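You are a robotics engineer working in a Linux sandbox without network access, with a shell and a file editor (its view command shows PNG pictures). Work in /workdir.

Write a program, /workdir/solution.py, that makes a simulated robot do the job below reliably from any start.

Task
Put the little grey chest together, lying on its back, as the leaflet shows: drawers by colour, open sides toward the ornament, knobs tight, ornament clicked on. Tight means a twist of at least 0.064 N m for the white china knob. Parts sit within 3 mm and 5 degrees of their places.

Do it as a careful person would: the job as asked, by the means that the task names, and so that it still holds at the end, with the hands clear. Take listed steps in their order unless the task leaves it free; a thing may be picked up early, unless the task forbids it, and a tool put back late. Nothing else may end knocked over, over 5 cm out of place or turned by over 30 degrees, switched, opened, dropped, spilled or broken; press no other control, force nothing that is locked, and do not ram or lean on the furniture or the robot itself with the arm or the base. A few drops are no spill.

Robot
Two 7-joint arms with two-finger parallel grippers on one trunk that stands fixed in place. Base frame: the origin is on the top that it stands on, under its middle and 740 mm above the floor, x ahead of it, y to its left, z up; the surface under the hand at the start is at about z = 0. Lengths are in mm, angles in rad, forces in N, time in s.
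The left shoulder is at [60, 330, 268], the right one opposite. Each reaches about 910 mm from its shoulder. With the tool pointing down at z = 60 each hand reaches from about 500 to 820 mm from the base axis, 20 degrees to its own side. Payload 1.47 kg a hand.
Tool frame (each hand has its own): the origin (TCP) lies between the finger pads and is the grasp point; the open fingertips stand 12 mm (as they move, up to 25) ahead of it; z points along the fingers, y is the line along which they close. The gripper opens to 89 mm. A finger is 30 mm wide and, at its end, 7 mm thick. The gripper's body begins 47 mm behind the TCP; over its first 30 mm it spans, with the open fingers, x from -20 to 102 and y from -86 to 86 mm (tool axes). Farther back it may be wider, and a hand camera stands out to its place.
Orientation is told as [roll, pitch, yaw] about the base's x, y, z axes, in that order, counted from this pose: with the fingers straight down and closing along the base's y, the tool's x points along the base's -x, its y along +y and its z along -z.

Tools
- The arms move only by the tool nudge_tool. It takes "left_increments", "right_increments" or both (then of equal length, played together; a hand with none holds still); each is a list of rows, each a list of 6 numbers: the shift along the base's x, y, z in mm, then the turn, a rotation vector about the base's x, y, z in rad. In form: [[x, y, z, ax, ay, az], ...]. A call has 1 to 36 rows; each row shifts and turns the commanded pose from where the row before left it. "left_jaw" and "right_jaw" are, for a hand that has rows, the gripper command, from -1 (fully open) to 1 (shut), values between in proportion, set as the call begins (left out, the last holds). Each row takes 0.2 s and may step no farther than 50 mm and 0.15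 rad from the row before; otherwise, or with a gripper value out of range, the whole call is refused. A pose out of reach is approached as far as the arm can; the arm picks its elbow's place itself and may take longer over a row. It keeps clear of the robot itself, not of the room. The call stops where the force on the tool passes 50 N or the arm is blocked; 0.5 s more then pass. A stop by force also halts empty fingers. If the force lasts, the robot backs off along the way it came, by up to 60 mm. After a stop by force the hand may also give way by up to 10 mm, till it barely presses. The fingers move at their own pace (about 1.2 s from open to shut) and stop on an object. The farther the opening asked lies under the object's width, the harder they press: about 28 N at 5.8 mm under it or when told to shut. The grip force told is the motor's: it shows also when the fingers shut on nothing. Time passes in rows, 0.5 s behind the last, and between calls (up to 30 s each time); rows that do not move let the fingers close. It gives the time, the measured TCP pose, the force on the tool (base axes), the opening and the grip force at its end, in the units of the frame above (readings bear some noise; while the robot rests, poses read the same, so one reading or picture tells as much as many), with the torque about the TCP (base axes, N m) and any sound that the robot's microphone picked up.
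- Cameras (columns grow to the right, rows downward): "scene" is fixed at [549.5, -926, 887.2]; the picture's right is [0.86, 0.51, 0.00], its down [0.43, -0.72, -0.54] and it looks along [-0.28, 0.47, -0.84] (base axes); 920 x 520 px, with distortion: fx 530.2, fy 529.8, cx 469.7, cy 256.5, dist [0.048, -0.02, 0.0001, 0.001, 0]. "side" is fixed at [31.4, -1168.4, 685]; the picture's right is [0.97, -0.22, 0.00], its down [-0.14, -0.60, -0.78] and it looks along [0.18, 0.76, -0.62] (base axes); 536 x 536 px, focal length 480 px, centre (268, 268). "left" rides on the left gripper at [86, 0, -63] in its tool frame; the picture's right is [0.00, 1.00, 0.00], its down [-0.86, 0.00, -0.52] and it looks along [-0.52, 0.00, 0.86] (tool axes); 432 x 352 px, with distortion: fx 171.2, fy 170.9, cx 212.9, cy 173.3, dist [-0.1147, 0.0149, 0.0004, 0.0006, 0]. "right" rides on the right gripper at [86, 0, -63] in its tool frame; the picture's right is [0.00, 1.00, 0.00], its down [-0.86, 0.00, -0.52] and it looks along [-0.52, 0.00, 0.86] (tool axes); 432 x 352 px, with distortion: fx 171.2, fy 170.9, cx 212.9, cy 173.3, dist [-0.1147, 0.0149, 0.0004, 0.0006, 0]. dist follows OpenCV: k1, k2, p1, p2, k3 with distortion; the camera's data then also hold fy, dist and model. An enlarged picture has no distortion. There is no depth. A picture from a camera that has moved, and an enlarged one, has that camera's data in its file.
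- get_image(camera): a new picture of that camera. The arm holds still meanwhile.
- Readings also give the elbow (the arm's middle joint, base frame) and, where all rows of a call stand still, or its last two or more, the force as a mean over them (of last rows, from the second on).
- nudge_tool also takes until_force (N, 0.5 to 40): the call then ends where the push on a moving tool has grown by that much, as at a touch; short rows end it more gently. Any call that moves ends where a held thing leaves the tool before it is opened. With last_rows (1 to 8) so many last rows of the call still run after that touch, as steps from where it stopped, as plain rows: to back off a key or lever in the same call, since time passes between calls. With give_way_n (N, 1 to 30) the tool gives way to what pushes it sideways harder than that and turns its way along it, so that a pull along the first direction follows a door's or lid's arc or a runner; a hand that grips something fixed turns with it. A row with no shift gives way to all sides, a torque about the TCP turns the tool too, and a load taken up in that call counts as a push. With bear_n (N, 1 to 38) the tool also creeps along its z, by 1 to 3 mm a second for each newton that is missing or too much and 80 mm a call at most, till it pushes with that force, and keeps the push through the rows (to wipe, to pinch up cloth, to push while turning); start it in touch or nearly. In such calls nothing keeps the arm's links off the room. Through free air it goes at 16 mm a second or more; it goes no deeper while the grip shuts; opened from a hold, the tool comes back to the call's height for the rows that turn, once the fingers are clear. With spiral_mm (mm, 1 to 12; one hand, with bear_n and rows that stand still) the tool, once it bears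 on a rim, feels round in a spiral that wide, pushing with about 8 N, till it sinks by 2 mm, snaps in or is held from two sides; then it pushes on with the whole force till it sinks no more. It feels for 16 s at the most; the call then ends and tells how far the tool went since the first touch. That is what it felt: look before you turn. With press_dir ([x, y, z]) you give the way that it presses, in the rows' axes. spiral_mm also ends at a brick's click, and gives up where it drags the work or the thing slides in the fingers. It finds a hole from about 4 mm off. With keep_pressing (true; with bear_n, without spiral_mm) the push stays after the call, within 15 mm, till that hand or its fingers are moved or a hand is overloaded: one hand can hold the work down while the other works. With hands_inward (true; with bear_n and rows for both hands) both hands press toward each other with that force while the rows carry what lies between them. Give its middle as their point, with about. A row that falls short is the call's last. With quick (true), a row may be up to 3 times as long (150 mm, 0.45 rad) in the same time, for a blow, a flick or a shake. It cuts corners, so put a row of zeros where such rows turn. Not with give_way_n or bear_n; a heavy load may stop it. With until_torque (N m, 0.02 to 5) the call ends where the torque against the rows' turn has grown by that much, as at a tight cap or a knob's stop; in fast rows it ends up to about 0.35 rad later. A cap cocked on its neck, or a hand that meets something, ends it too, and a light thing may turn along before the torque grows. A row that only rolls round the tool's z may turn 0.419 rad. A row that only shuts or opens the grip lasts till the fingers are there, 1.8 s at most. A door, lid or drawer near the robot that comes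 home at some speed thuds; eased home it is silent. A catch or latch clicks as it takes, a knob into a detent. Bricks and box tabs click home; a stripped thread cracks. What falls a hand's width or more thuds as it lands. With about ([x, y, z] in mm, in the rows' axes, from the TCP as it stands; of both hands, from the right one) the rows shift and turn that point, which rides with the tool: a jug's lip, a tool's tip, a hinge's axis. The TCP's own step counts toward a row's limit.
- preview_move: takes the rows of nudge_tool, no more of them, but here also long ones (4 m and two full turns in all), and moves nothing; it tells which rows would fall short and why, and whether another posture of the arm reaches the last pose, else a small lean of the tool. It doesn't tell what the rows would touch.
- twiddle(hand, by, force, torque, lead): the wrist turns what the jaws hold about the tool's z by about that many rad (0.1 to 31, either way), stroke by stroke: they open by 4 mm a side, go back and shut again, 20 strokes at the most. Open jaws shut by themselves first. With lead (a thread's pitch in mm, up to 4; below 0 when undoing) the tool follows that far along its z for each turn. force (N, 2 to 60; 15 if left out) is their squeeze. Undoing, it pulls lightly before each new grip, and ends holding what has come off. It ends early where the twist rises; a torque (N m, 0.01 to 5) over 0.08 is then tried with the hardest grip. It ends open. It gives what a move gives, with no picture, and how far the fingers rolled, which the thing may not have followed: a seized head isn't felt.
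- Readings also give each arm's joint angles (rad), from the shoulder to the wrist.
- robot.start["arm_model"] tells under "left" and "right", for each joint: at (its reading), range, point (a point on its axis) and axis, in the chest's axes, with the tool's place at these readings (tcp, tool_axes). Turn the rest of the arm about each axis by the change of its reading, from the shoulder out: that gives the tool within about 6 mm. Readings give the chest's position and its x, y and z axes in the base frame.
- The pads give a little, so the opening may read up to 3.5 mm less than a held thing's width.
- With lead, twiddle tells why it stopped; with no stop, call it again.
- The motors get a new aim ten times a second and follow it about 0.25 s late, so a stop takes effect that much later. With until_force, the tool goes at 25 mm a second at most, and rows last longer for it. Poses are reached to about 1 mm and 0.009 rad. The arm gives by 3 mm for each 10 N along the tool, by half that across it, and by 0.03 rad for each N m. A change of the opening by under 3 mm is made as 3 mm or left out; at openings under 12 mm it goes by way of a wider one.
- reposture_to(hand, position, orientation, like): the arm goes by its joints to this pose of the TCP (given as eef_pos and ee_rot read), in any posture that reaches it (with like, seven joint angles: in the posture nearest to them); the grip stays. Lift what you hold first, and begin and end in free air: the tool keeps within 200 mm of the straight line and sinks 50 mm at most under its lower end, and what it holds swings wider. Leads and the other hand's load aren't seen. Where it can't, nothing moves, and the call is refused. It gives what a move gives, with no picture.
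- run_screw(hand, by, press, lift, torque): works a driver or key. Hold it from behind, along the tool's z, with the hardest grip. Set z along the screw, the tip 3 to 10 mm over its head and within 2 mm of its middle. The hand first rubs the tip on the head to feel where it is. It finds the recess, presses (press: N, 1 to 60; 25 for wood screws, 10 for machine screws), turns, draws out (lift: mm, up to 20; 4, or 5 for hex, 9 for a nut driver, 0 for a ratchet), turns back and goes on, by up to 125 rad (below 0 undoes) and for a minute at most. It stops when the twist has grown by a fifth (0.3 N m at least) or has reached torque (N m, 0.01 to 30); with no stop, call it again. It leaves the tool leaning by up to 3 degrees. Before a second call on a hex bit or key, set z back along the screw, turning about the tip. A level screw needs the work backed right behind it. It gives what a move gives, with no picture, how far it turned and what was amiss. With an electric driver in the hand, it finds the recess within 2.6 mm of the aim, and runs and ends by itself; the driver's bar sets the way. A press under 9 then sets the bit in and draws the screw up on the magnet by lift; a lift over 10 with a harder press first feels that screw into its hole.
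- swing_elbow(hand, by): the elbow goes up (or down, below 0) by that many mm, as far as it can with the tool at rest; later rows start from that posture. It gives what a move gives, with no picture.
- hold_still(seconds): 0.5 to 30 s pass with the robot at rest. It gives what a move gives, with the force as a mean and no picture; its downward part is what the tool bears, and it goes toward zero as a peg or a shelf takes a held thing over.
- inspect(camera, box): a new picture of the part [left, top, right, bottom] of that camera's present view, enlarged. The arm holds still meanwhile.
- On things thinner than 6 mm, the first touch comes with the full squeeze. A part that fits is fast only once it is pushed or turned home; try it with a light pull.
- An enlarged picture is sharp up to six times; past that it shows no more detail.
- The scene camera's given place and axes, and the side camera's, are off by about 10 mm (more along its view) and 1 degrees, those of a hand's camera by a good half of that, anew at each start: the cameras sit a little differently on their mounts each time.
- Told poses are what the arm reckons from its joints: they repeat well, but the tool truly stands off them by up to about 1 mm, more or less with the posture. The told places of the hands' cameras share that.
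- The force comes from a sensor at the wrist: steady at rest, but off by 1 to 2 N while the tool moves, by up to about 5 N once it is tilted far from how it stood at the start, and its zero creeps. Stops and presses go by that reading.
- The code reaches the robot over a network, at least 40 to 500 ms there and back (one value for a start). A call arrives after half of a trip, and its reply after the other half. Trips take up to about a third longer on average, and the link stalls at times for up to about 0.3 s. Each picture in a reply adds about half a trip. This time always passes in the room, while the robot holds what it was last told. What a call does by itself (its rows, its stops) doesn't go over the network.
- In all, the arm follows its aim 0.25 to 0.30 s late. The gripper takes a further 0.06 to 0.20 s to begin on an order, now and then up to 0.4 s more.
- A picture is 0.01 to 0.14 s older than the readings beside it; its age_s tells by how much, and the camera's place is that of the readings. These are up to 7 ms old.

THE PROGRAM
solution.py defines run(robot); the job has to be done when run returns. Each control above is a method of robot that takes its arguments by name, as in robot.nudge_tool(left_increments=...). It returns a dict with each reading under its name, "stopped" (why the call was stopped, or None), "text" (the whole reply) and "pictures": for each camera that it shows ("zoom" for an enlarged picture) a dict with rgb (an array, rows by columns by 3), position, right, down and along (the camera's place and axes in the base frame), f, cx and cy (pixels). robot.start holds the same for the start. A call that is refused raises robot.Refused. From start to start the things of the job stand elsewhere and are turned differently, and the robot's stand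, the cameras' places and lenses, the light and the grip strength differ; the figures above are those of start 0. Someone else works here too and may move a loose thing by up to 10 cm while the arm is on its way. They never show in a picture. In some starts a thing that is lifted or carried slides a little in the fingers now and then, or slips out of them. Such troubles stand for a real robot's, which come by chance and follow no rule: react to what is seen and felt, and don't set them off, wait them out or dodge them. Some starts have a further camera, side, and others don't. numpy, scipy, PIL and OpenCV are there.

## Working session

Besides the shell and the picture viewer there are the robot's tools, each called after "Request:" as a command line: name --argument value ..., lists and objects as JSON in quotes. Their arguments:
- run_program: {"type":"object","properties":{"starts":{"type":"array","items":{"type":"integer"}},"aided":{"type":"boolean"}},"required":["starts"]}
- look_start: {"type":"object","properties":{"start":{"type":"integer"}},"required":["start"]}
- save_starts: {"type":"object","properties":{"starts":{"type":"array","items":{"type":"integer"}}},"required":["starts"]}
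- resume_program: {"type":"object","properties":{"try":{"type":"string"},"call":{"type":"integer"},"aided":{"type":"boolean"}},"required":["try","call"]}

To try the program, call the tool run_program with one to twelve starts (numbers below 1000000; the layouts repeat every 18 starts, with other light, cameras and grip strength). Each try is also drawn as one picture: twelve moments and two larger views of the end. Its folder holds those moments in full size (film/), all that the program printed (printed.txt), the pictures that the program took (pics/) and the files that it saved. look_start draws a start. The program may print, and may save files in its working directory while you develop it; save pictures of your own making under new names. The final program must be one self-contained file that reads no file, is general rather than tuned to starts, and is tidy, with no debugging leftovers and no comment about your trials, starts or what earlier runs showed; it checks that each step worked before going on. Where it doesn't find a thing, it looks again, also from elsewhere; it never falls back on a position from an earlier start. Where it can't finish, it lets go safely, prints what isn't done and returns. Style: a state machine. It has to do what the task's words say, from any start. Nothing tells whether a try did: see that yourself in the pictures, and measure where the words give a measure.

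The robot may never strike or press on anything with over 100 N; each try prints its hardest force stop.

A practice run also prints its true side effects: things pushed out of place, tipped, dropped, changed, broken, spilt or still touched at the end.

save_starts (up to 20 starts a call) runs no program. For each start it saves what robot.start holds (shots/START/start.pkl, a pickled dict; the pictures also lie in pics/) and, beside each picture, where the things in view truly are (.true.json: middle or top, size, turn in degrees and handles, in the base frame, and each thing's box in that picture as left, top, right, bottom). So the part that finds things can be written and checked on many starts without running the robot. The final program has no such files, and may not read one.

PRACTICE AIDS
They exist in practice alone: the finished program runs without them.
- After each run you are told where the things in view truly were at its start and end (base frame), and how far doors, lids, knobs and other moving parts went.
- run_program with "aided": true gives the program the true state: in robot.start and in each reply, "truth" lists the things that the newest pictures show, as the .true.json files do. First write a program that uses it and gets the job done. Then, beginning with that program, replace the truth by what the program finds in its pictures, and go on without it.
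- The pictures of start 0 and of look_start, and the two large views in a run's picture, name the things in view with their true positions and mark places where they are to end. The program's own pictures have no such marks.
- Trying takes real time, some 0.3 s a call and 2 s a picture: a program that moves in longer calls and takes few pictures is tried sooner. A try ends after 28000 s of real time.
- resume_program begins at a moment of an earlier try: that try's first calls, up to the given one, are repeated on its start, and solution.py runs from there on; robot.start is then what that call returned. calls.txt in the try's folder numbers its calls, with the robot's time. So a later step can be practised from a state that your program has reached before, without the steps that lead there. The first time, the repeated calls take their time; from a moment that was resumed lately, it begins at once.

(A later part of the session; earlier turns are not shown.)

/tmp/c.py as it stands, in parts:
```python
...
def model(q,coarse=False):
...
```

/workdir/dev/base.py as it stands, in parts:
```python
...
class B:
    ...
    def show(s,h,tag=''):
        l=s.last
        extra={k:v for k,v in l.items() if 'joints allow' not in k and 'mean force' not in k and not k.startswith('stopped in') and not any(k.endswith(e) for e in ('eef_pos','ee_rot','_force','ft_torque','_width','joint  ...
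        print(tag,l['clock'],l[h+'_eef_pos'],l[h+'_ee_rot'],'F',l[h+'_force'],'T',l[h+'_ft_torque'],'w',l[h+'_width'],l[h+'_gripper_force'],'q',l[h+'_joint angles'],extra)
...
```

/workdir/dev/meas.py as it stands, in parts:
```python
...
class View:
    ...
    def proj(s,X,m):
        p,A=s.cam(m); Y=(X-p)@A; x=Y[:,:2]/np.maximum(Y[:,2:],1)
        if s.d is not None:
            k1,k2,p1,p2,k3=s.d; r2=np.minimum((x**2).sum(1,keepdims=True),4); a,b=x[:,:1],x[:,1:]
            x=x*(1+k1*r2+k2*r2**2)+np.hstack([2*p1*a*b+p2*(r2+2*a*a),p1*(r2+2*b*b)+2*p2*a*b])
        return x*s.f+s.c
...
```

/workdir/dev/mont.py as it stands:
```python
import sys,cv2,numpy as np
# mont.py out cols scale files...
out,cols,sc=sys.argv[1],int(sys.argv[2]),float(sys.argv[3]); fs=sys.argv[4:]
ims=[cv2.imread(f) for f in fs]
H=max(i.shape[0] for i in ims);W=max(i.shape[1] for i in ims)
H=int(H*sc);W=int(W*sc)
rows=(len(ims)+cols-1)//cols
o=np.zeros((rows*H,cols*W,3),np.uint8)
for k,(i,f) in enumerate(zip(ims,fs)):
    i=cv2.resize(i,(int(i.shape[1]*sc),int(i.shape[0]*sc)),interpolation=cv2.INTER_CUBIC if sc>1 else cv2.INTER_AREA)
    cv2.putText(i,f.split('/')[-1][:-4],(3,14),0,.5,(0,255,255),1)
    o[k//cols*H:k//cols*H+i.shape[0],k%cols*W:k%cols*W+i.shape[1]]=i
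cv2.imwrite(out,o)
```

```bash
cd /workdir; grep -i -n "crack\|heard" runs/012_start6/printed.txt
python -c "
import json
for t in json.load(open('shots/6/pics/000_scene.true.json'))['things'] if isinstance(json.load(open('shots/6/pics/000_scene.true.json')),dict) else json.load(open('shots/6/pics/000_scene.true.json')): print(t)
"; ls shots/6/pics; ls v | head -50
```

```text
10:['heard: snap', 'stopped in row 23 (right hand): the force on the tool changed by as much as was asked; the']
{'name': 'little grey chest', 'centre': [321.0, -406.0, 39.0], 'size': [222.0, 174.0, 78.0], 'yaw': 175.0, 'tilt': 0, 'foot_top_z': [0.0, 78.0], 'box': [426, 218, 564, 312]}
{'name': 'long divider', 'centre': [468.0, -663.0, 41.0], 'size': [191.0, 6.0, 66.0], 'yaw': -85.0, 'tilt': 0, 'foot_top_z': [8.0, 74.0], 'box': [594, 292, 676, 416]}
{'name': 'short divider', 'centre': [388.0, -671.0, 41.0], 'size': [111.0, 6.0, 66.0], 'yaw': -85.0, 'tilt': 0, 'foot_top_z': [8.0, 74.0], 'box': [560, 320, 606, 407]}
{'name': 'short divider', 'centre': [428.0, -667.0, 41.0], 'size': [111.0, 6.0, 66.0], 'yaw': -85.0, 'tilt': 0, 'foot_top_z': [8.0, 74.0], 'box': [583, 314, 633, 400]}
{'name': 'small pink drawer', 'centre': [432.0, -235.0, 40.0], 'size': [57.0, 49.0, 79.0], 'yaw': -92.0, 'tilt': 0, 'foot_top_z': [0.0, 79.0], 'box': [503, 182, 535, 220]}
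{'name': 'small yellow drawer', 'centre': [222.0, -240.0, 40.0], 'size': [57.0, 49.0, 79.0], 'yaw': 31.0, 'tilt': 0, 'foot_top_z': [0.0, 79.0], 'box': [399, 192, 437, 242]}
{'name': 'small green drawer', 'centre': [310.0, -83.0, 40.0], 'size': [57.0, 49.0, 79.0], 'yaw': 109.0, 'tilt': 0, 'foot_top_z': [0.0, 79.0], 'box': [429, 153, 462, 196]}
{'name': 'small teal drawer', 'centre': [478.0, -108.0, 40.0], 'size': [57.0, 49.0, 79.0], 'yaw': 10.0, 'tilt': 0, 'foot_top_z': [0.0, 79.0], 'box': [504, 152, 539, 189]}
{'name': 'small blue drawer', 'centre': [107.0, -173.0, 40.0], 'size': [57.0, 49.0, 79.0], 'yaw': -64.0, 'tilt': 0, 'foot_top_z': [0.0, 79.0], 'box': [355, 180, 374, 227]}
{'name': 'small purple drawer', 'centre': [327.0, -185.0, 40.0], 'size': [57.0, 49.0, 79.0], 'yaw': -89.0, 'tilt': 0, 'foot_top_z': [0.0, 79.0], 'box': [449, 175, 479, 219]}
{'name': 'white china knob', 'centre': [121.0, -463.0, 13.0], 'size': [24.0, 24.0, 25.0], 'yaw': -85.0, 'tilt': 0, 'foot_top_z': [0.0, 25.0], 'box': [372, 298, 387, 316]}
{'name': 'white china knob', 'centre': [168.0, -641.0, 13.0], 'size': [24.0, 24.0, 25.0], 'yaw': 35.0, 'tilt': 0, 'foot_top_z': [0.0, 25.0], 'box': [418, 375, 435, 396]}
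{'name': 'white china knob', 'centre': [210.0, -567.0, 13.0], 'size': [24.0, 24.0, 25.0], 'yaw': 166.0, 'tilt': 0, 'foot_top_z': [0.0, 25.0], 'box': [437, 334, 453, 354]}
{'name': 'white china knob', 'centre': [397.0, -566.0, 13.0], 'size': [24.0, 24.0, 25.0], 'yaw': 109.0, 'tilt': 0, 'foot_top_z': [0.0, 25.0], 'box': [551, 316, 565, 334]}
{'name': 'white china knob', 'centre': [276.0, -570.0, 13.0], 'size': [24.0, 24.0, 25.0], 'yaw': 78.0, 'tilt': 0, 'foot_top_z': [0.0, 25.0], 'box': [479, 328, 494, 348]}
{'name': 'white china knob', 'centre': [350.0, -758.0, 13.0], 'size': [24.0, 24.0, 25.0], 'yaw': -36.0, 'tilt': 0, 'foot_top_z': [0.0, 25.0], 'box': [567, 418, 586, 442]}
000_left.json
000_left.png
000_left.true.json
000_right.json
000_right.png
000_right.true.json
000_scene.json
000_scene.png
000_scene.true.json
000_side.json
000_side.png
000_side.true.json
a.png
b.png
c.png
d
f00.png
f01.png
f02.png
f03.png
f04.png
f05.png
f06.png
f07.png
f08.png
f09.png
f10.png
f11.png
f12.png
f13.png
f14.png
g00.png
g01.png
g02.png
g03.png
leaf.png
m0.png
m1.png
m2.png
```

View /workdir/shots/6/pics/000_scene.png

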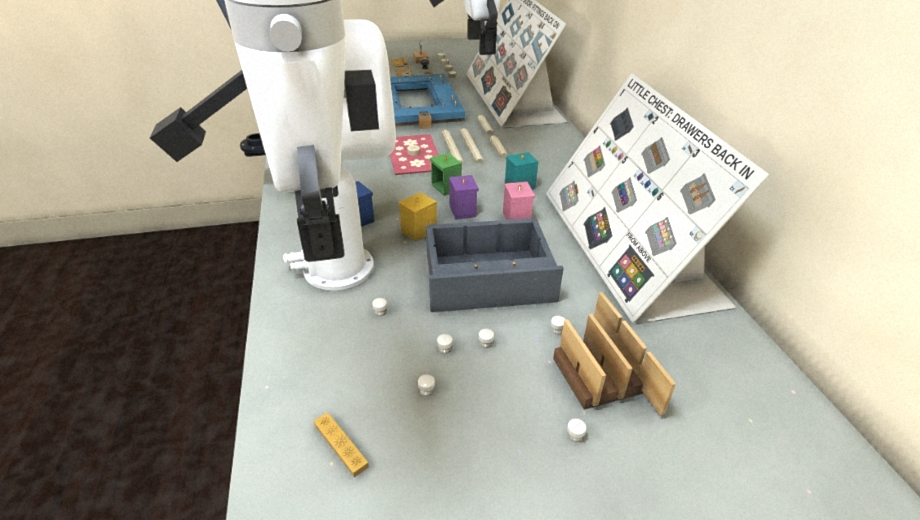

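```bash
cd /workdir; cat > dev/leaf.py <<'E'
import pickle,json,numpy as np,cv2,sys
sys.path.insert(0,'dev')
from meas import *
tiles=[]
for s in range(18):
    st=pickle.load(open(f'shots/{s}/start.pkl','rb'))
    T={}
    for c in ('scene','side','left','right'):
        j=json.load(open(f'shots/{s}/pics/000_{c}.true.json'))
        for t in (j['things'] if isinstance(j,dict) else j): T[(t['name'],tuple(t['centre']))]=t
    ch=[t for t in T.values() if 'chest' in t['name']][0]
    for c in ('scene',):
        v=View(st['pictures'][c])
        # plane leaning
        ys=np.arange(ch['centre'][1]+220,ch['centre'][1]-220,-1.0); hs=np.arange(260,-20,-1.0)
        Y,H=np.meshgrid(ys,hs)
        X=np.stack([500+H.ravel()*np.sin(.5),Y.ravel(),H.ravel()*np.cos(.5)],1)
        u=v.proj(X,np.zeros(6)).reshape(Y.shape+(2,)).astype(np.float32)
        im=cv2.remap(v.rgb[...,::-1].copy(),u[...,0],u[...,1],cv2.INTER_CUBIC)
        cv2.putText(im,str(s),(5,20),0,.7,(0,0,255),2)
        tiles.append(im)
cv2.imwrite('v/leafs.png',np.vstack([np.hstack(tiles[i:i+4]+[np.zeros_like(tiles[0])]*(4-len(tiles[i:i+4]))) for i in range(0,18,4)]))
E
python dev/leaf.py
```

```text
(no output)
```

View /workdir/v/leafs.png

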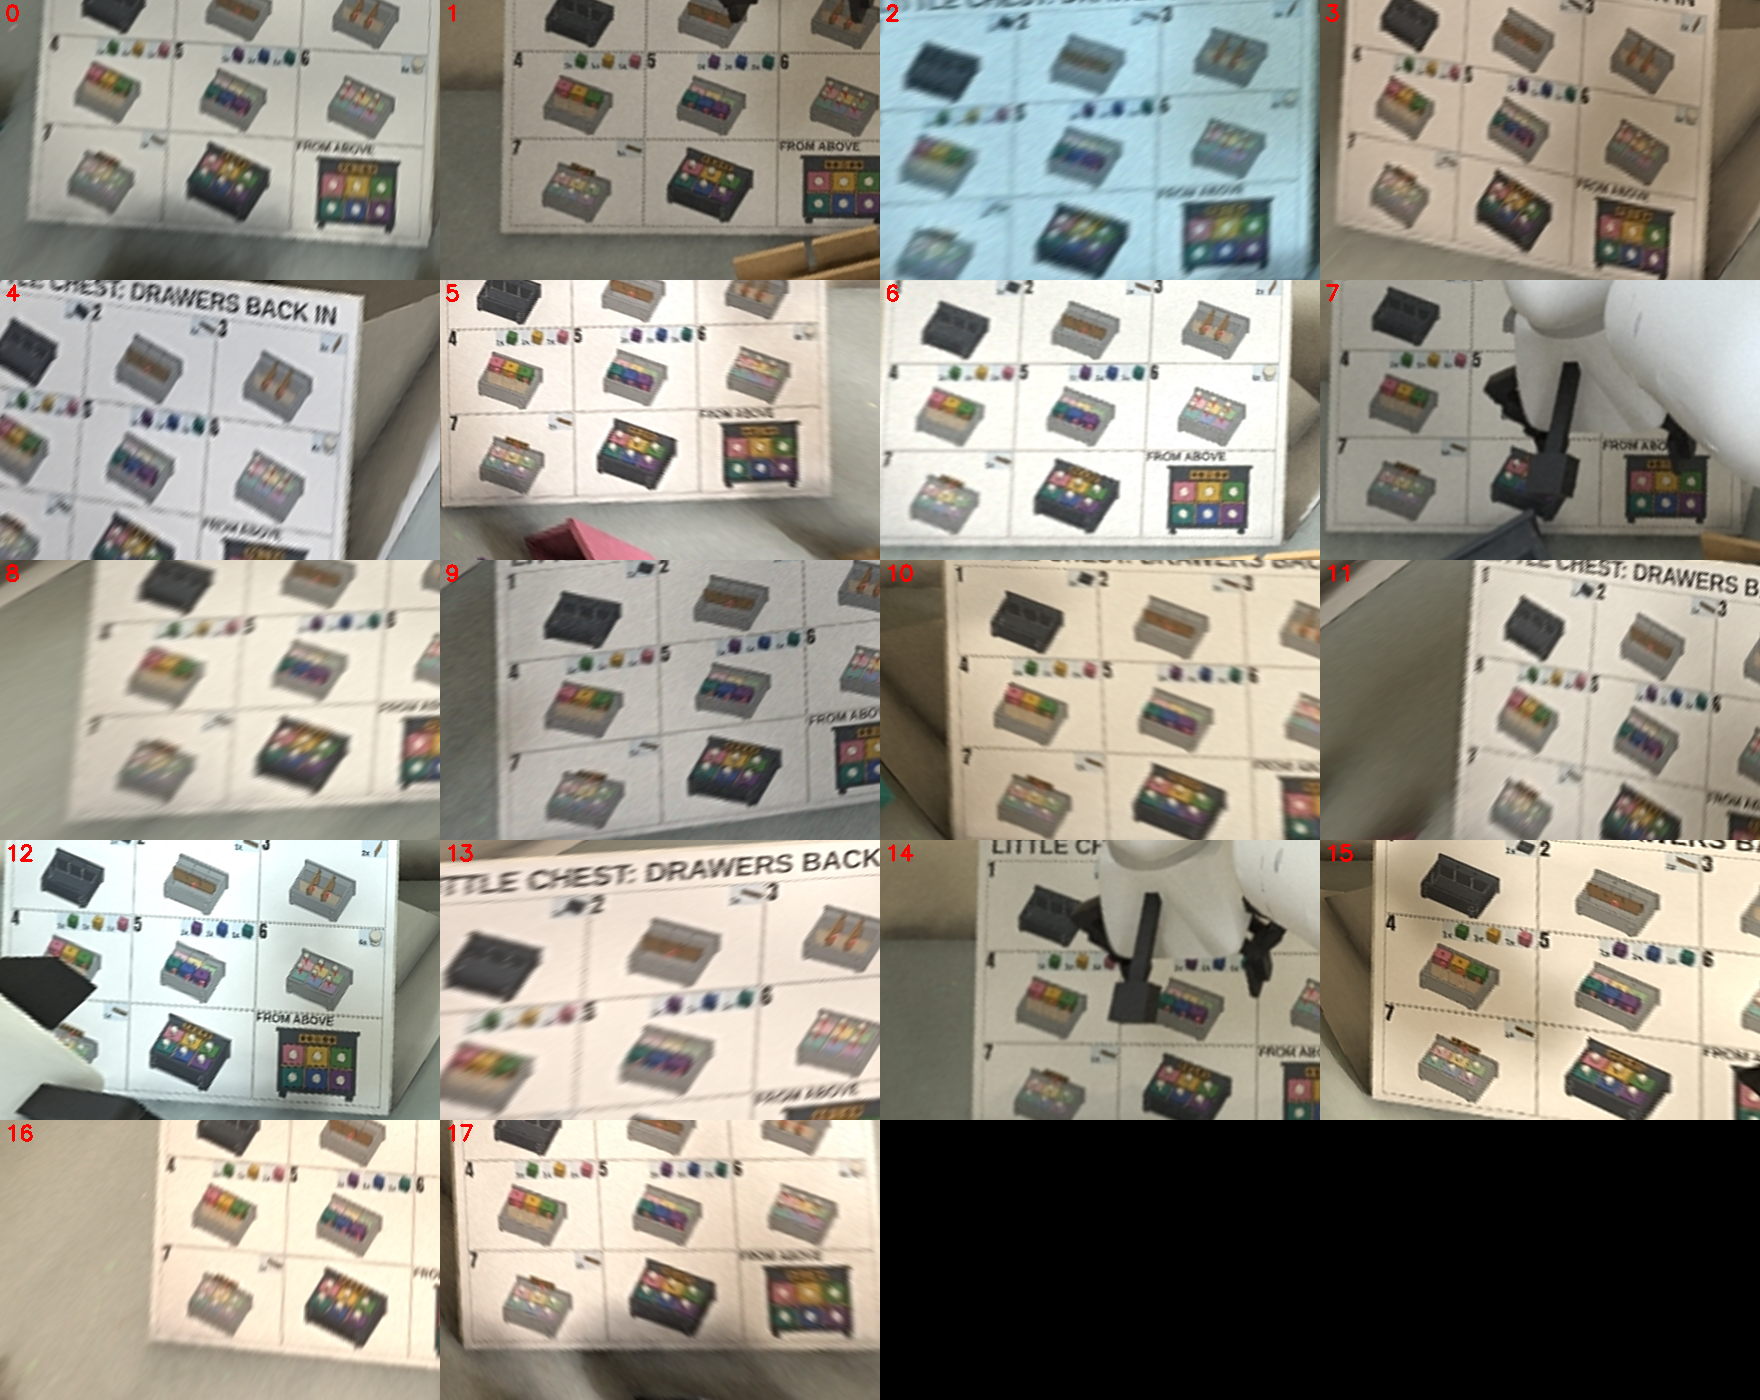

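```bash
cd /workdir; python - <<'E'
import pickle,json,numpy as np,cv2
st=pickle.load(open('shots/6/start.pkl','rb'))
print(st.keys())
print(json.dumps(st['arm_model']))
print({k:(v if k!='rgb' else v.shape) for k,v in st['pictures']['left'].items()})
col={'pink':(180,130,255),'yellow':(0,200,230),'green':(0,160,0),'teal':(140,140,0),'blue':(200,60,0),'purple':(160,0,130),'chest':(80,80,80),'divider':(60,130,190),'knob':(0,0,0)}
tiles=[]
allT={}
for s in range(18):
    T={}
    for c in ('scene','side','left','right'):
        j=json.load(open(f'shots/{s}/pics/000_{c}.true.json'))
        for t in (j['things'] if isinstance(j,dict) else j): T[(t['name'],tuple(t['centre']))]=t
    allT[s]=list(T.values())
    im=np.full((240,560,3),255,np.uint8)
    P=lambda x,y:(int((750-y)/3),int((650-x)/3))
    for sy in (330,-330):
        cv2.circle(im,P(60,sy),21,(0,0,255),1);cv2.circle(im,P(60,sy),72,(200,200,255),1);cv2.circle(im,P(60,sy),238,(200,255,200),1)
    for t in T.values():
        k=[c for c in col if c in t['name']][0]
        a=np.radians(t['yaw']);R=np.array([[np.cos(a),-np.sin(a)],[np.sin(a),np.cos(a)]])
        pts=[P(*(R@(np.array(t['size'][:2])/2*q)+t['centre'][:2])) for q in ([1,1],[1,-1],[-1,-1],[-1,1])]
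        cv2.polylines(im,[np.array(pts)],True,col[k],1)
        if k in('chest',): cv2.line(im,pts[0],pts[3],(0,0,255),2)
    cv2.putText(im,f'{s} n={len(T)}',(5,20),0,.6,(0,0,0),1); cv2.rectangle(im,(0,0),(559,239),(0,0,0))
    tiles.append(im)
cv2.imwrite('v/plans.png',np.vstack([np.hstack(tiles[i:i+3]) for i in range(0,18,3)]))
pickle.dump(allT,open('dev/truth0.pkl','wb'))
E
```

```text
dict_keys(['stopped', 'text', 'clock', 'left_eef_pos', 'left_ee_rot', 'left_force', 'left_ft_torque', 'left_width', 'left_gripper_force', 'left_joint angles', 'left_elbow', 'right_eef_pos', 'right_ee_rot', 'right_force', 'right_ft_torque', 'right_width', 'right_gripper_force', 'right_joint angles', 'right_elbow', 'chest position', 'chest axes', 'pictures', 'arm_model'])
{"left": {"at": [0.784, 0.10821, 0.09896, 1.664, -0.01047, 1.36973, -2.25619], "range": [[-3.05433, 3.05433], [-2.02458, 2.05949], [-3.05433, 3.05433], [-0.05236, 3.15905], [-3.05433, 3.05433], [-1.65806, 3.10669], [-3.05433, 3.05433]], "point": [[60.0, 330.0, 0.0], [60.0, 330.0, 0.0], [82.4, 307.6, 291.3], [115.5, 267.3, 285.7], [338.6, -3.8, 293.2], [338.6, -3.8, 293.2], [386.7, -62.6, 196.2]], "axis": [[0.0, 0.0, -1.0], [0.7062, 0.708, 0.0], [-0.0765, 0.0763, -0.9941], [0.7723, 0.6352, -0.0107], [-0.6208, 0.7581, 0.1997], [0.7737, 0.6336, -0.0004], [0.0002, 0.0003, 1.0]], "slides": [false, false, false, false, false, false, false], "tcp": [386.7, -62.7, 46.4], "tool_axes": [[-1.0, -0.0007, 0.0002], [-0.0007, 1.0, -0.0003], [-0.0002, -0.0003, -1.0]]}, "right": {"at": [-1.52873, -0.25237, -0.01763, 1.88513, -0.00436, 1.50779, 1.59593], "range": [[-3.05433, 3.05433], [-2.02458, 2.05949], [-3.05433, 3.05433], [-0.05236, 3.15905], [-3.05433, 3.05433], [-1.65806, 3.10669], [-3.05433, 3.05433]], "point": [[60.0, -330.0, 0.0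], [60.0, -330.0, 0.0], [56.9, -256.9, 283.8], [58.1, -307.7, 296.9], [66.5, -654.3, 352.9], [66.5, -654.3, 352.9], [68.4, -730.4, 256.0]], "axis": [[0.0, 0.0, 1.0], [0.9991, 0.042, 0.0], [-0.0105, 0.2494, 0.9683], [0.9997, 0.0248, 0.0044], [0.0251, -0.9978, -0.0621], [0.9997, 0.0251, 0.0001], [0.0001, -0.0009, -1.0]], "slides": [false, false, false, false, false, false, false], "tcp": [68.4, -730.5, 106.2], "tool_axes": [[-1.0, 0.0, -0.0001], [0.0, 1.0, -0.0009], [0.0001, -0.0009, -1.0]]}}
{'position': array([300.5, -62.7, 377.5]), 'right': array([-1.e-03,  1.e+00,  1.e-04]), 'down': array([8.564e-01, 8.000e-04, 5.164e-01]), 'along': array([ 5.164e-01,  6.000e-04, -8.564e-01]), 'f': 171.2, 'cx': 212.9, 'cy': 173.3, 'fy': 170.9, 'dist': array([-0.1147,  0.0149,  0.0004,  0.0006,  0.    ]), 'model': 'radial', 'age_s': 0.023, 'rgb': (352, 432, 3)}
```

View /workdir/v/plans.png

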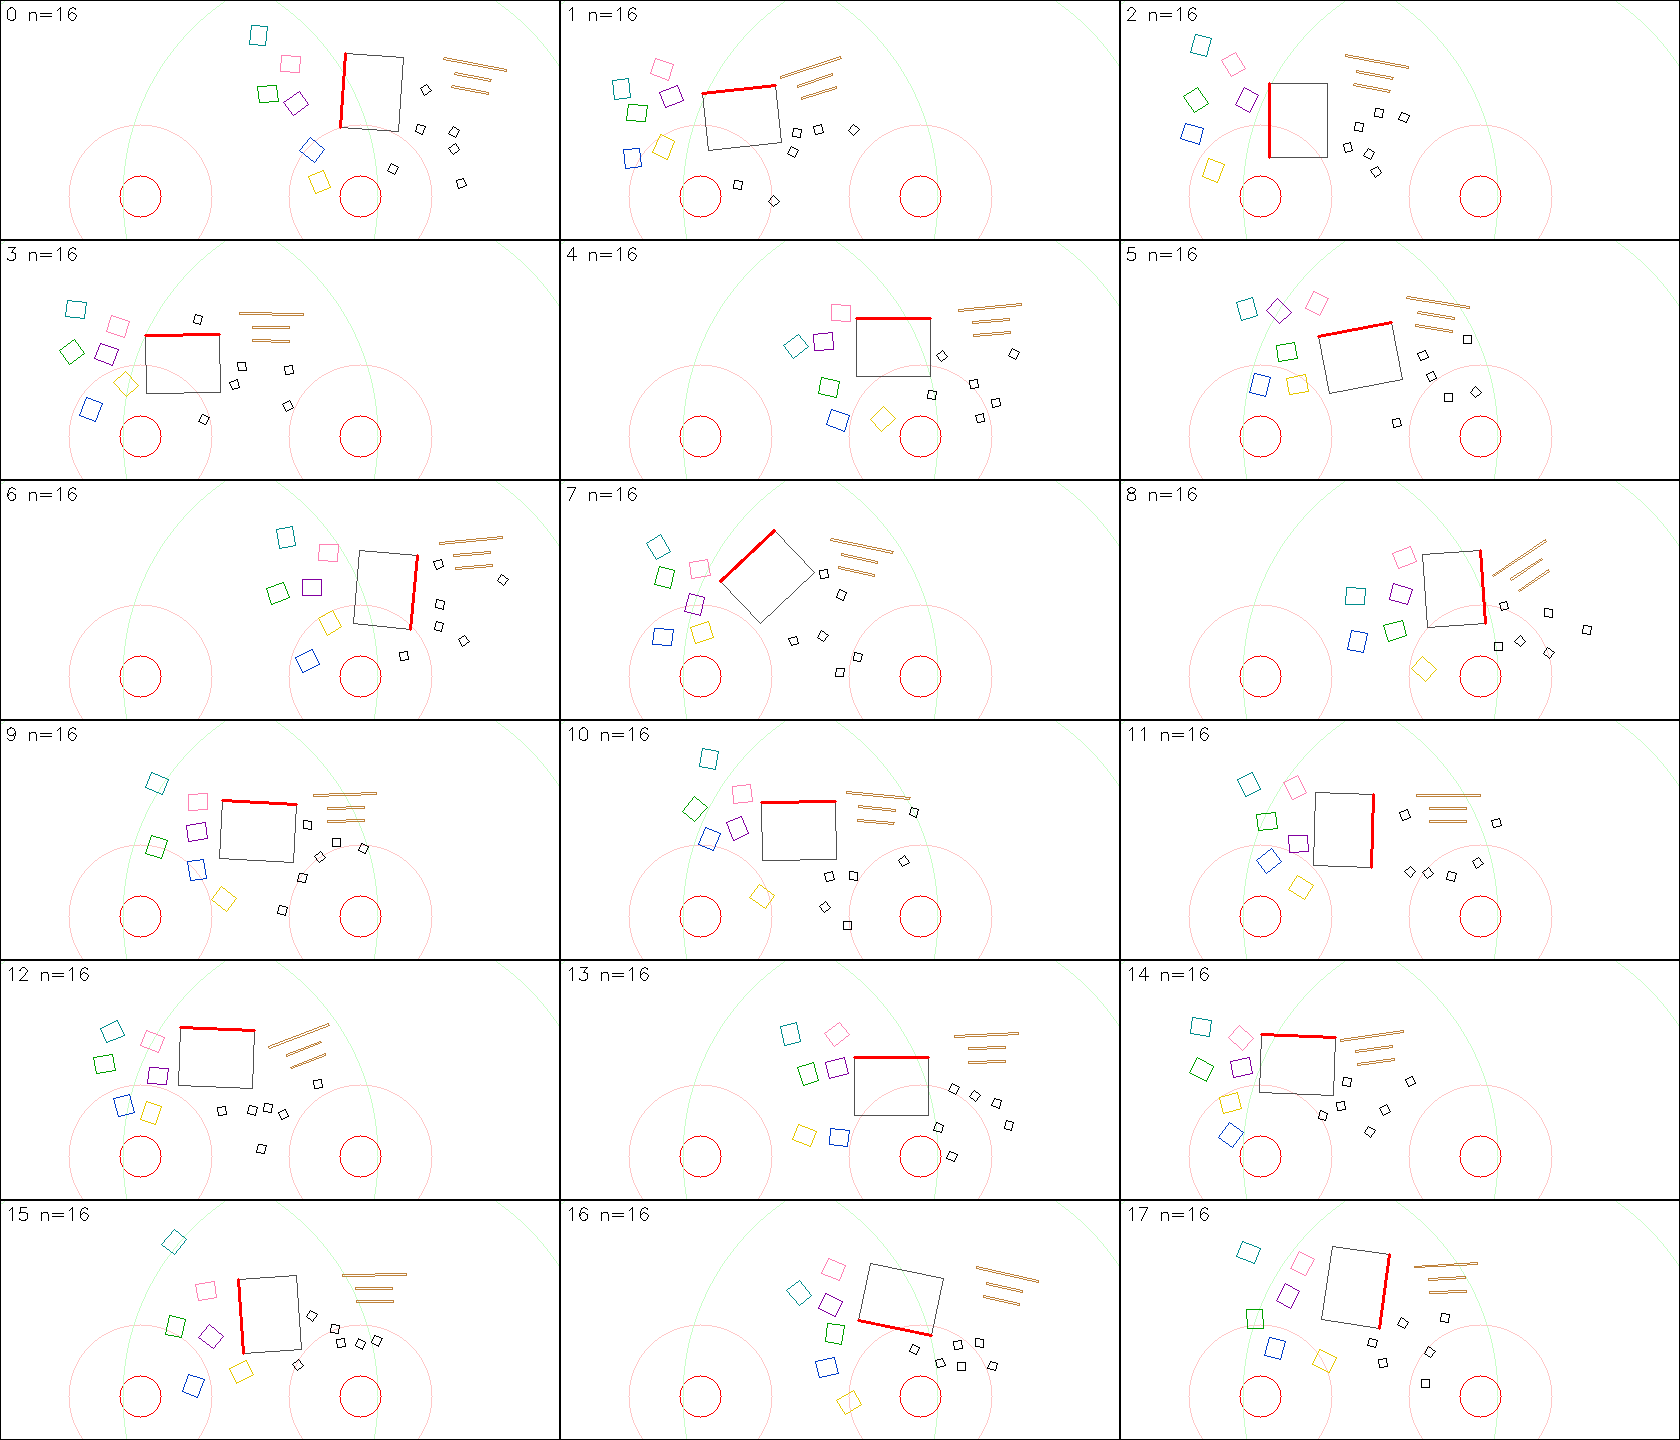

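```bash
cd /workdir; python dev/mont.py v/a.png 3 1.3 shots/6/pics/000_left.png shots/6/pics/000_right.png shots/1/pics/000_left.png shots/6/pics/000_side.png shots/1/pics/000_side.png shots/10/pics/000_side.png; grep -h -i "strokes" runs/010_start6/printed.txt runs/011_start6/printed.txt | cut -c1-600 | head -5; ls -la --time-style=full-iso runs/011_start6 | head; tail -n 5 runs/011_start6/calls.txt | cut -c1-200
```

```text
tw 83.0 [430.2, -235.0, 111.0] [-0.003, -0.004, 2.663] F [-0.1, 0.1, 0.3] T [-0.03, -0.01, 0.0] w 35.6 0.1 q [-0.497, -0.138, 0.75, 2.524, 0.15, 0.724, 0.614] {'fingers rolled': 12.008, 'strokes': 6}
['clock: 83.0', 'fingers rolled: 12.008', 'strokes: 6']
tw 124.8 [429.6, -235.4, 110.4] [0.009, -0.003, 0.243] F [0.0, 0.1, 0.0] T [-0.03, 0.01, 0.0] w 35.2 0.0 q [-0.394, -0.129, 0.644, 2.531, 0.131, 0.717, 3.046] {'fingers rolled': 12.008, 'strokes': 5}
['clock: 124.8', 'fingers rolled: 12.008', 'strokes: 5']
tw 173.8 [428.1, -235.4, 109.3] [0.005, -0.009, 0.806] F [-0.2, 0.0, 0.1] T [-0.01, -0.01, -0.01] w 35.2 0.0 q [-0.134, -0.115, 0.384, 2.538, 0.082, 0.707, 2.52] {'fingers rolled': 12.008, 'strokes': 5}
total 9108
drwxr-xr-x  4 agent agent    4096 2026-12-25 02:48:08.424574562 +0000 .
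drwxr-xr-x 13 agent agent    4096 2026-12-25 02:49:03.416577191 +0000 ..
-rw-r--r--  1 agent agent    2283 1970-01-01 00:00:00.000000000 +0000 calls.txt
drwxr-xr-x  2 agent agent    4096 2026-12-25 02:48:08.372574560 +0000 film
-rw-r--r--  1 agent agent 1377097 1970-01-01 00:00:00.000000000 +0000 film.png
-rw-r--r--  1 agent agent 7908048 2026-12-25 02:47:46.915483807 +0000 log.pkl
drwxr-xr-x  2 agent agent    4096 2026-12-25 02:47:46.905324771 +0000 pics
-rw-r--r--  1 agent agent    8142 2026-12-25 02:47:41.043962567 +0000 printed.txt
-rw-r--r--  1 agent agent    6149 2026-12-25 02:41:01.372030921 +0000 solution.py
104 371.6 s nudge_tool
105 374.7 s nudge_tool
106 375.1 s inspect
107 377.2 s nudge_tool
108 377.6 s get_image
```

View /workdir/v/a.png

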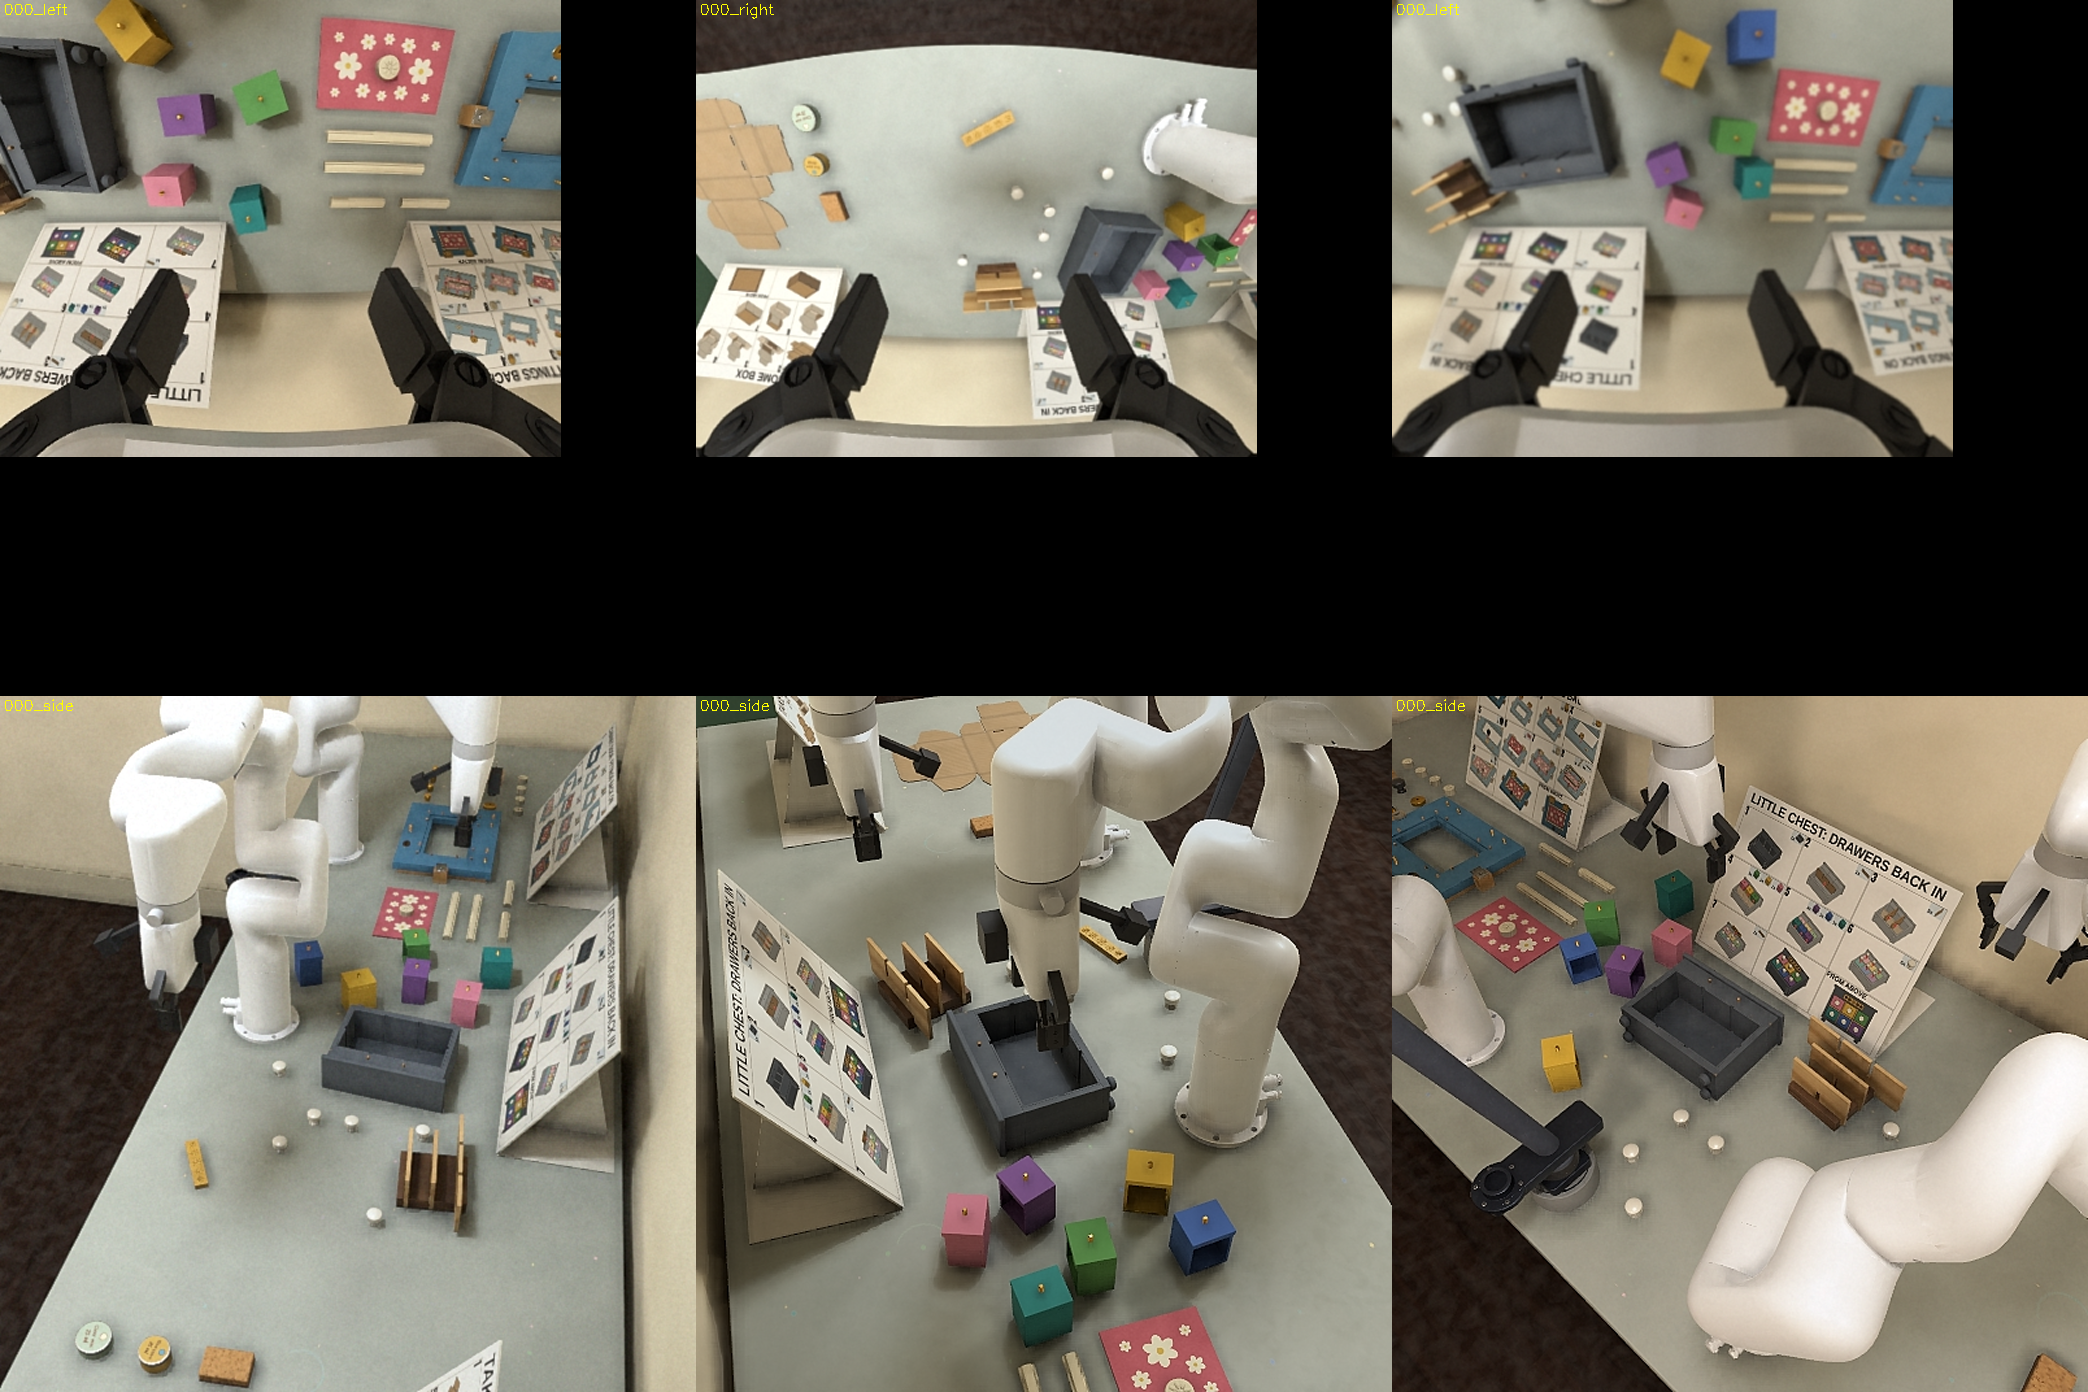

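```bash
mkdir -p /workdir/src; cd /workdir; cat > dev/wrap.py <<'E'


# ---- dev only: call log ----
import json as _json, time as _time, traceback as _tb
class _Logged:
    def __init__(s, robot):
        s._r = robot; s.start = robot.start; s.Refused = robot.Refused; s._f = open('log.jsonl', 'w'); s._n = 0
        s._t0 = _time.time(); s.truth = robot.start.get('truth'); s._put('start', {}, robot.start, 0)
    def _put(s, name, kw, r, dt):
        d = {k: v for k, v in r.items() if k not in ('pictures',)}
        d['pictures'] = {c: {k: v for k, v in p.items() if k != 'rgb'} for c, p in (r.get('pictures') or {}).items()}
        if r.get('truth'): s.truth = r['truth']
        s._f.write(_json.dumps(dict(n=s._n, name=name, kw=kw, reply=d, dt=round(dt, 2), t=round(_time.time() - s._t0, 1)), default=lambda o: o.tolist() if hasattr(o, 'tolist') else str(o)) + '\n'); s._f.flush()
    def __getattr__(s, name):
        def call(**kw):
            t = _time.time(); s._n += 1
            try: r = getattr(s._r, name)(**kw)
            except s.Refused as e:
                s._put(name, kw, {'refused': str(e)}, _time.time() - t); raise
            s._put(name, kw, r, _time.time() - t); return r
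        return call
_run = run
def run(robot):
    global LOG
    LOG = _Logged(robot)
    try: _run(LOG)
    except Exception: print(_tb.format_exc())
    print('real time', round(_time.time() - LOG._t0), 'calls', LOG._n)
E
cat > src/10_geom.py <<'E'


# ---------------------------------------------------------------- geometry

X, Y, Z = np.eye(3)


def turn(vector):
    """The rotation matrix of a rotation vector."""
    return cv2.Rodrigues(np.asarray(vector, float))[0]


def turn_of(matrix):
    """The rotation vector of a rotation matrix."""
    return Rotation.from_matrix(matrix).as_rotvec()


def frame(place=(0, 0, 0), rotation=None):
    pose = np.eye(4)
    pose[:3, 3] = place
    if rotation is not None:
        pose[:3, :3] = rotation
    return pose


def flat(x, y, z, yaw):
    """A level pose."""
    return frame((x, y, z), turn(Z * yaw))


def inverse(pose):
    return frame(-pose[:3, :3].T @ pose[:3, 3], pose[:3, :3].T)


def put(pose, points):
    return np.asarray(points, float) @ pose[:3, :3].T + pose[:3, 3]


def shifted(pose, by):
    return frame(pose[:3, 3] + by, pose[:3, :3])


def yaw_of(pose):
    return math.atan2(pose[1, 0], pose[0, 0])


def wrap(angle):
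    return (angle + math.pi) % math.tau - math.pi


def norm(vector):
    return float(np.linalg.norm(vector))


def heading(angle):
    return np.array([math.cos(angle), math.sin(angle), 0.0])


def pointing_down(place, camera_side, lean=0.0):
    """A tool pose; a positive lean tips the hand's body toward its camera's side."""
    return frame(place, turn(Z * camera_side) @ turn(Y * lean) @ np.diag([1.0, -1.0, -1.0]))


def difference(goal, pose):
    """The shift and the turn, in base axes, that take a pose to a goal."""
    return np.r_[goal[:3, 3] - pose[:3, 3], turn_of(goal[:3, :3] @ pose[:3, :3].T)]
E
cat > dev/t1.py <<'E'
import math, numpy as np, cv2
from scipy.spatial.transform import Rotation
exec(open('/workdir/src/10_geom.py').read()) if False else None
E
cat > dev/kin.py <<'E'
class Chain:
    def __init__(self, model, trunk):
        self.at = np.array(model["at"], float)
        self.low, self.high = np.array(model["range"], float).T
        self.points = put(trunk, model["point"])
        axes = np.array(model["axis"], float) @ trunk[:3, :3].T
        self.axes = axes / np.linalg.norm(axes, axis=1, keepdims=True)
        self.tool = trunk @ frame(model["tcp"], Rotation.from_matrix(np.array(model["tool_axes"]).T).as_matrix())
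        self.shoulder = self.points[0]
        self.sense = np.sign(self.axes[0, 2])
    def forward(self, joints):
        rotation, place = np.eye(3), np.zeros(3)
        points, axes = [], []
        for point, axis, angle in zip(self.points, self.axes, joints - self.at):
            points.append(rotation @ point + place)
            axes.append(rotation @ axis)
            rotation = rotation @ turn(axis * angle)
            place = points[-1] - rotation @ point
        return frame(place, rotation) @ self.tool, np.array(points), np.array(axes)
    def solve(self, goal, swivel=0.0, seed=None):
        out = goal[:3, 3] - 200 * goal[:3, 2] - self.shoulder
        joints = np.array([self.sense * math.atan2(out[1], out[0]), 0, swivel, 1.3, 0, 1.3, 0.0]) if seed is None else np.array(seed,float)
        pose, _, axes = self.forward(joints)
        joints[6] += difference(goal, pose)[3:] @ axes[6]
        free = [0, 1, 3, 4, 5, 6]
        for _ in range(40):
            pose, points, axes = self.forward(joints)
            error = difference(goal, pose) * [1, 1, 1, 300, 300, 300]
            if norm(error) < 0.05:
                joints[[0, 4, 6]] = wrap(joints[[0, 4, 6]])
                return joints
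            slope = np.hstack([np.cross(axes, pose[:3, 3] - points), axes * 300])[free]
            step = np.linalg.solve(slope @ slope.T + 25 * np.eye(6), slope @ error)
            joints[free] += step / max(1, 2 * abs(step).max())
        return None
E
cat > dev/p1.py <<'E'
def run(robot):
    st=robot.start; trunk=frame(st['chest position'],np.array(st['chest axes']).T)
    c=Chain(st['arm_model']['right'],trunk); h='right'
    last=[st]
    def rep(T,q,tag):
        e=Rotation.from_matrix(T[:3,:3]@np.diag([-1,1,-1])).as_euler('xyz')
        if q is None: print(tag,'no ik'); return
        try: r=robot.reposture_to(hand=h,position=T[:3,3].tolist(),orientation=e.tolist(),like=np.clip(q,c.low,c.high).tolist())
        except robot.Refused as ex: print(tag,'q',q.round(2),'REFUSED',str(ex)[:150]); return
        qq=np.array(r[h+'_joint angles'])
        print(tag,'dt',round(r['clock']-last[0]['clock'],1),'err',(np.array(r[h+'_eef_pos'])-T[:3,3]).round(1),wrap(np.array(r[h+'_ee_rot'])-e).round(3),'q',q.round(2),'dq',(qq-q).round(2),'fk',(c.forward(qq)[0][:3,3]-r[h+'_eef_pos']).round(1),r['stopped'])
        last[0]=r; return r
    az=-1.9
    P=lambda r,z,a=az: c.shoulder*[1,1,0]+heading(a)*r+Z*z
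    for r,z,side in [(400,200,0),(400,200,3),(400,200,3.3),(400,100,1.5),(260,100,0),(230,100,0),(215,100,0),(200,100,0),(190,100,0),(200,160,0),(180,200,0),(150,250,0),(230,35,0),(260,35,0),(230,100,3),(300,200,0)]:
        T=pointing_down(P(r,z),az+side); rep(T,c.solve(T),f'r{r} z{z} s{side}')
    for sw in (.5,1.0,1.5):
        for r in (200,170,140):
            T=pointing_down(P(r,100),az); q=c.solve(pointing_down(P(260,100),az),sw); q=c.solve(T,sw,q); rep(T,q,f'sw{sw} r{r}')
    T=pointing_down(P(300,200),az); rep(T,c.solve(T),'back')
    for r in (200,170,140):
        T=pointing_down(P(r,100),az); q=c.solve(T,0,[az,0,0,.6,3.0,-.6,0]); rep(T,q,f'flip r{r}')
    for r,z,a,s in [(300,300,az,0),(400,330,0,0),(400,330,.9,0),(400,330,1.4,0),(300,330,1.5,0),(400,330,-1.5,0),(700,100,-1.9,0),(720,100,-1.9,0),(740,60,-1.9,0),(400,300,-1.9,0)]:
        T=pointing_down(P(r,z,a),a+s); R=rep(T,c.solve(T),f'r{r} z{z} a{a}')
        if a>.5: robot.get_image(camera=h)
    r=robot.nudge_tool(right_increments=[[0,0,0,0,0,-.41]]*6); print(r['text'])
    r=robot.nudge_tool(right_increments=[[0,0,0,0,0,.41]]*12); print(r['clock'],r[h+'_joint angles'],r[h+'_eef_pos'])
E
(echo "import math, numpy as np, cv2"; echo "from scipy.spatial.transform import Rotation"; cat src/10_geom.py dev/kin.py dev/p1.py dev/wrap.py) > solution.py; rm dev/t1.py
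```

```text
(no output)
```

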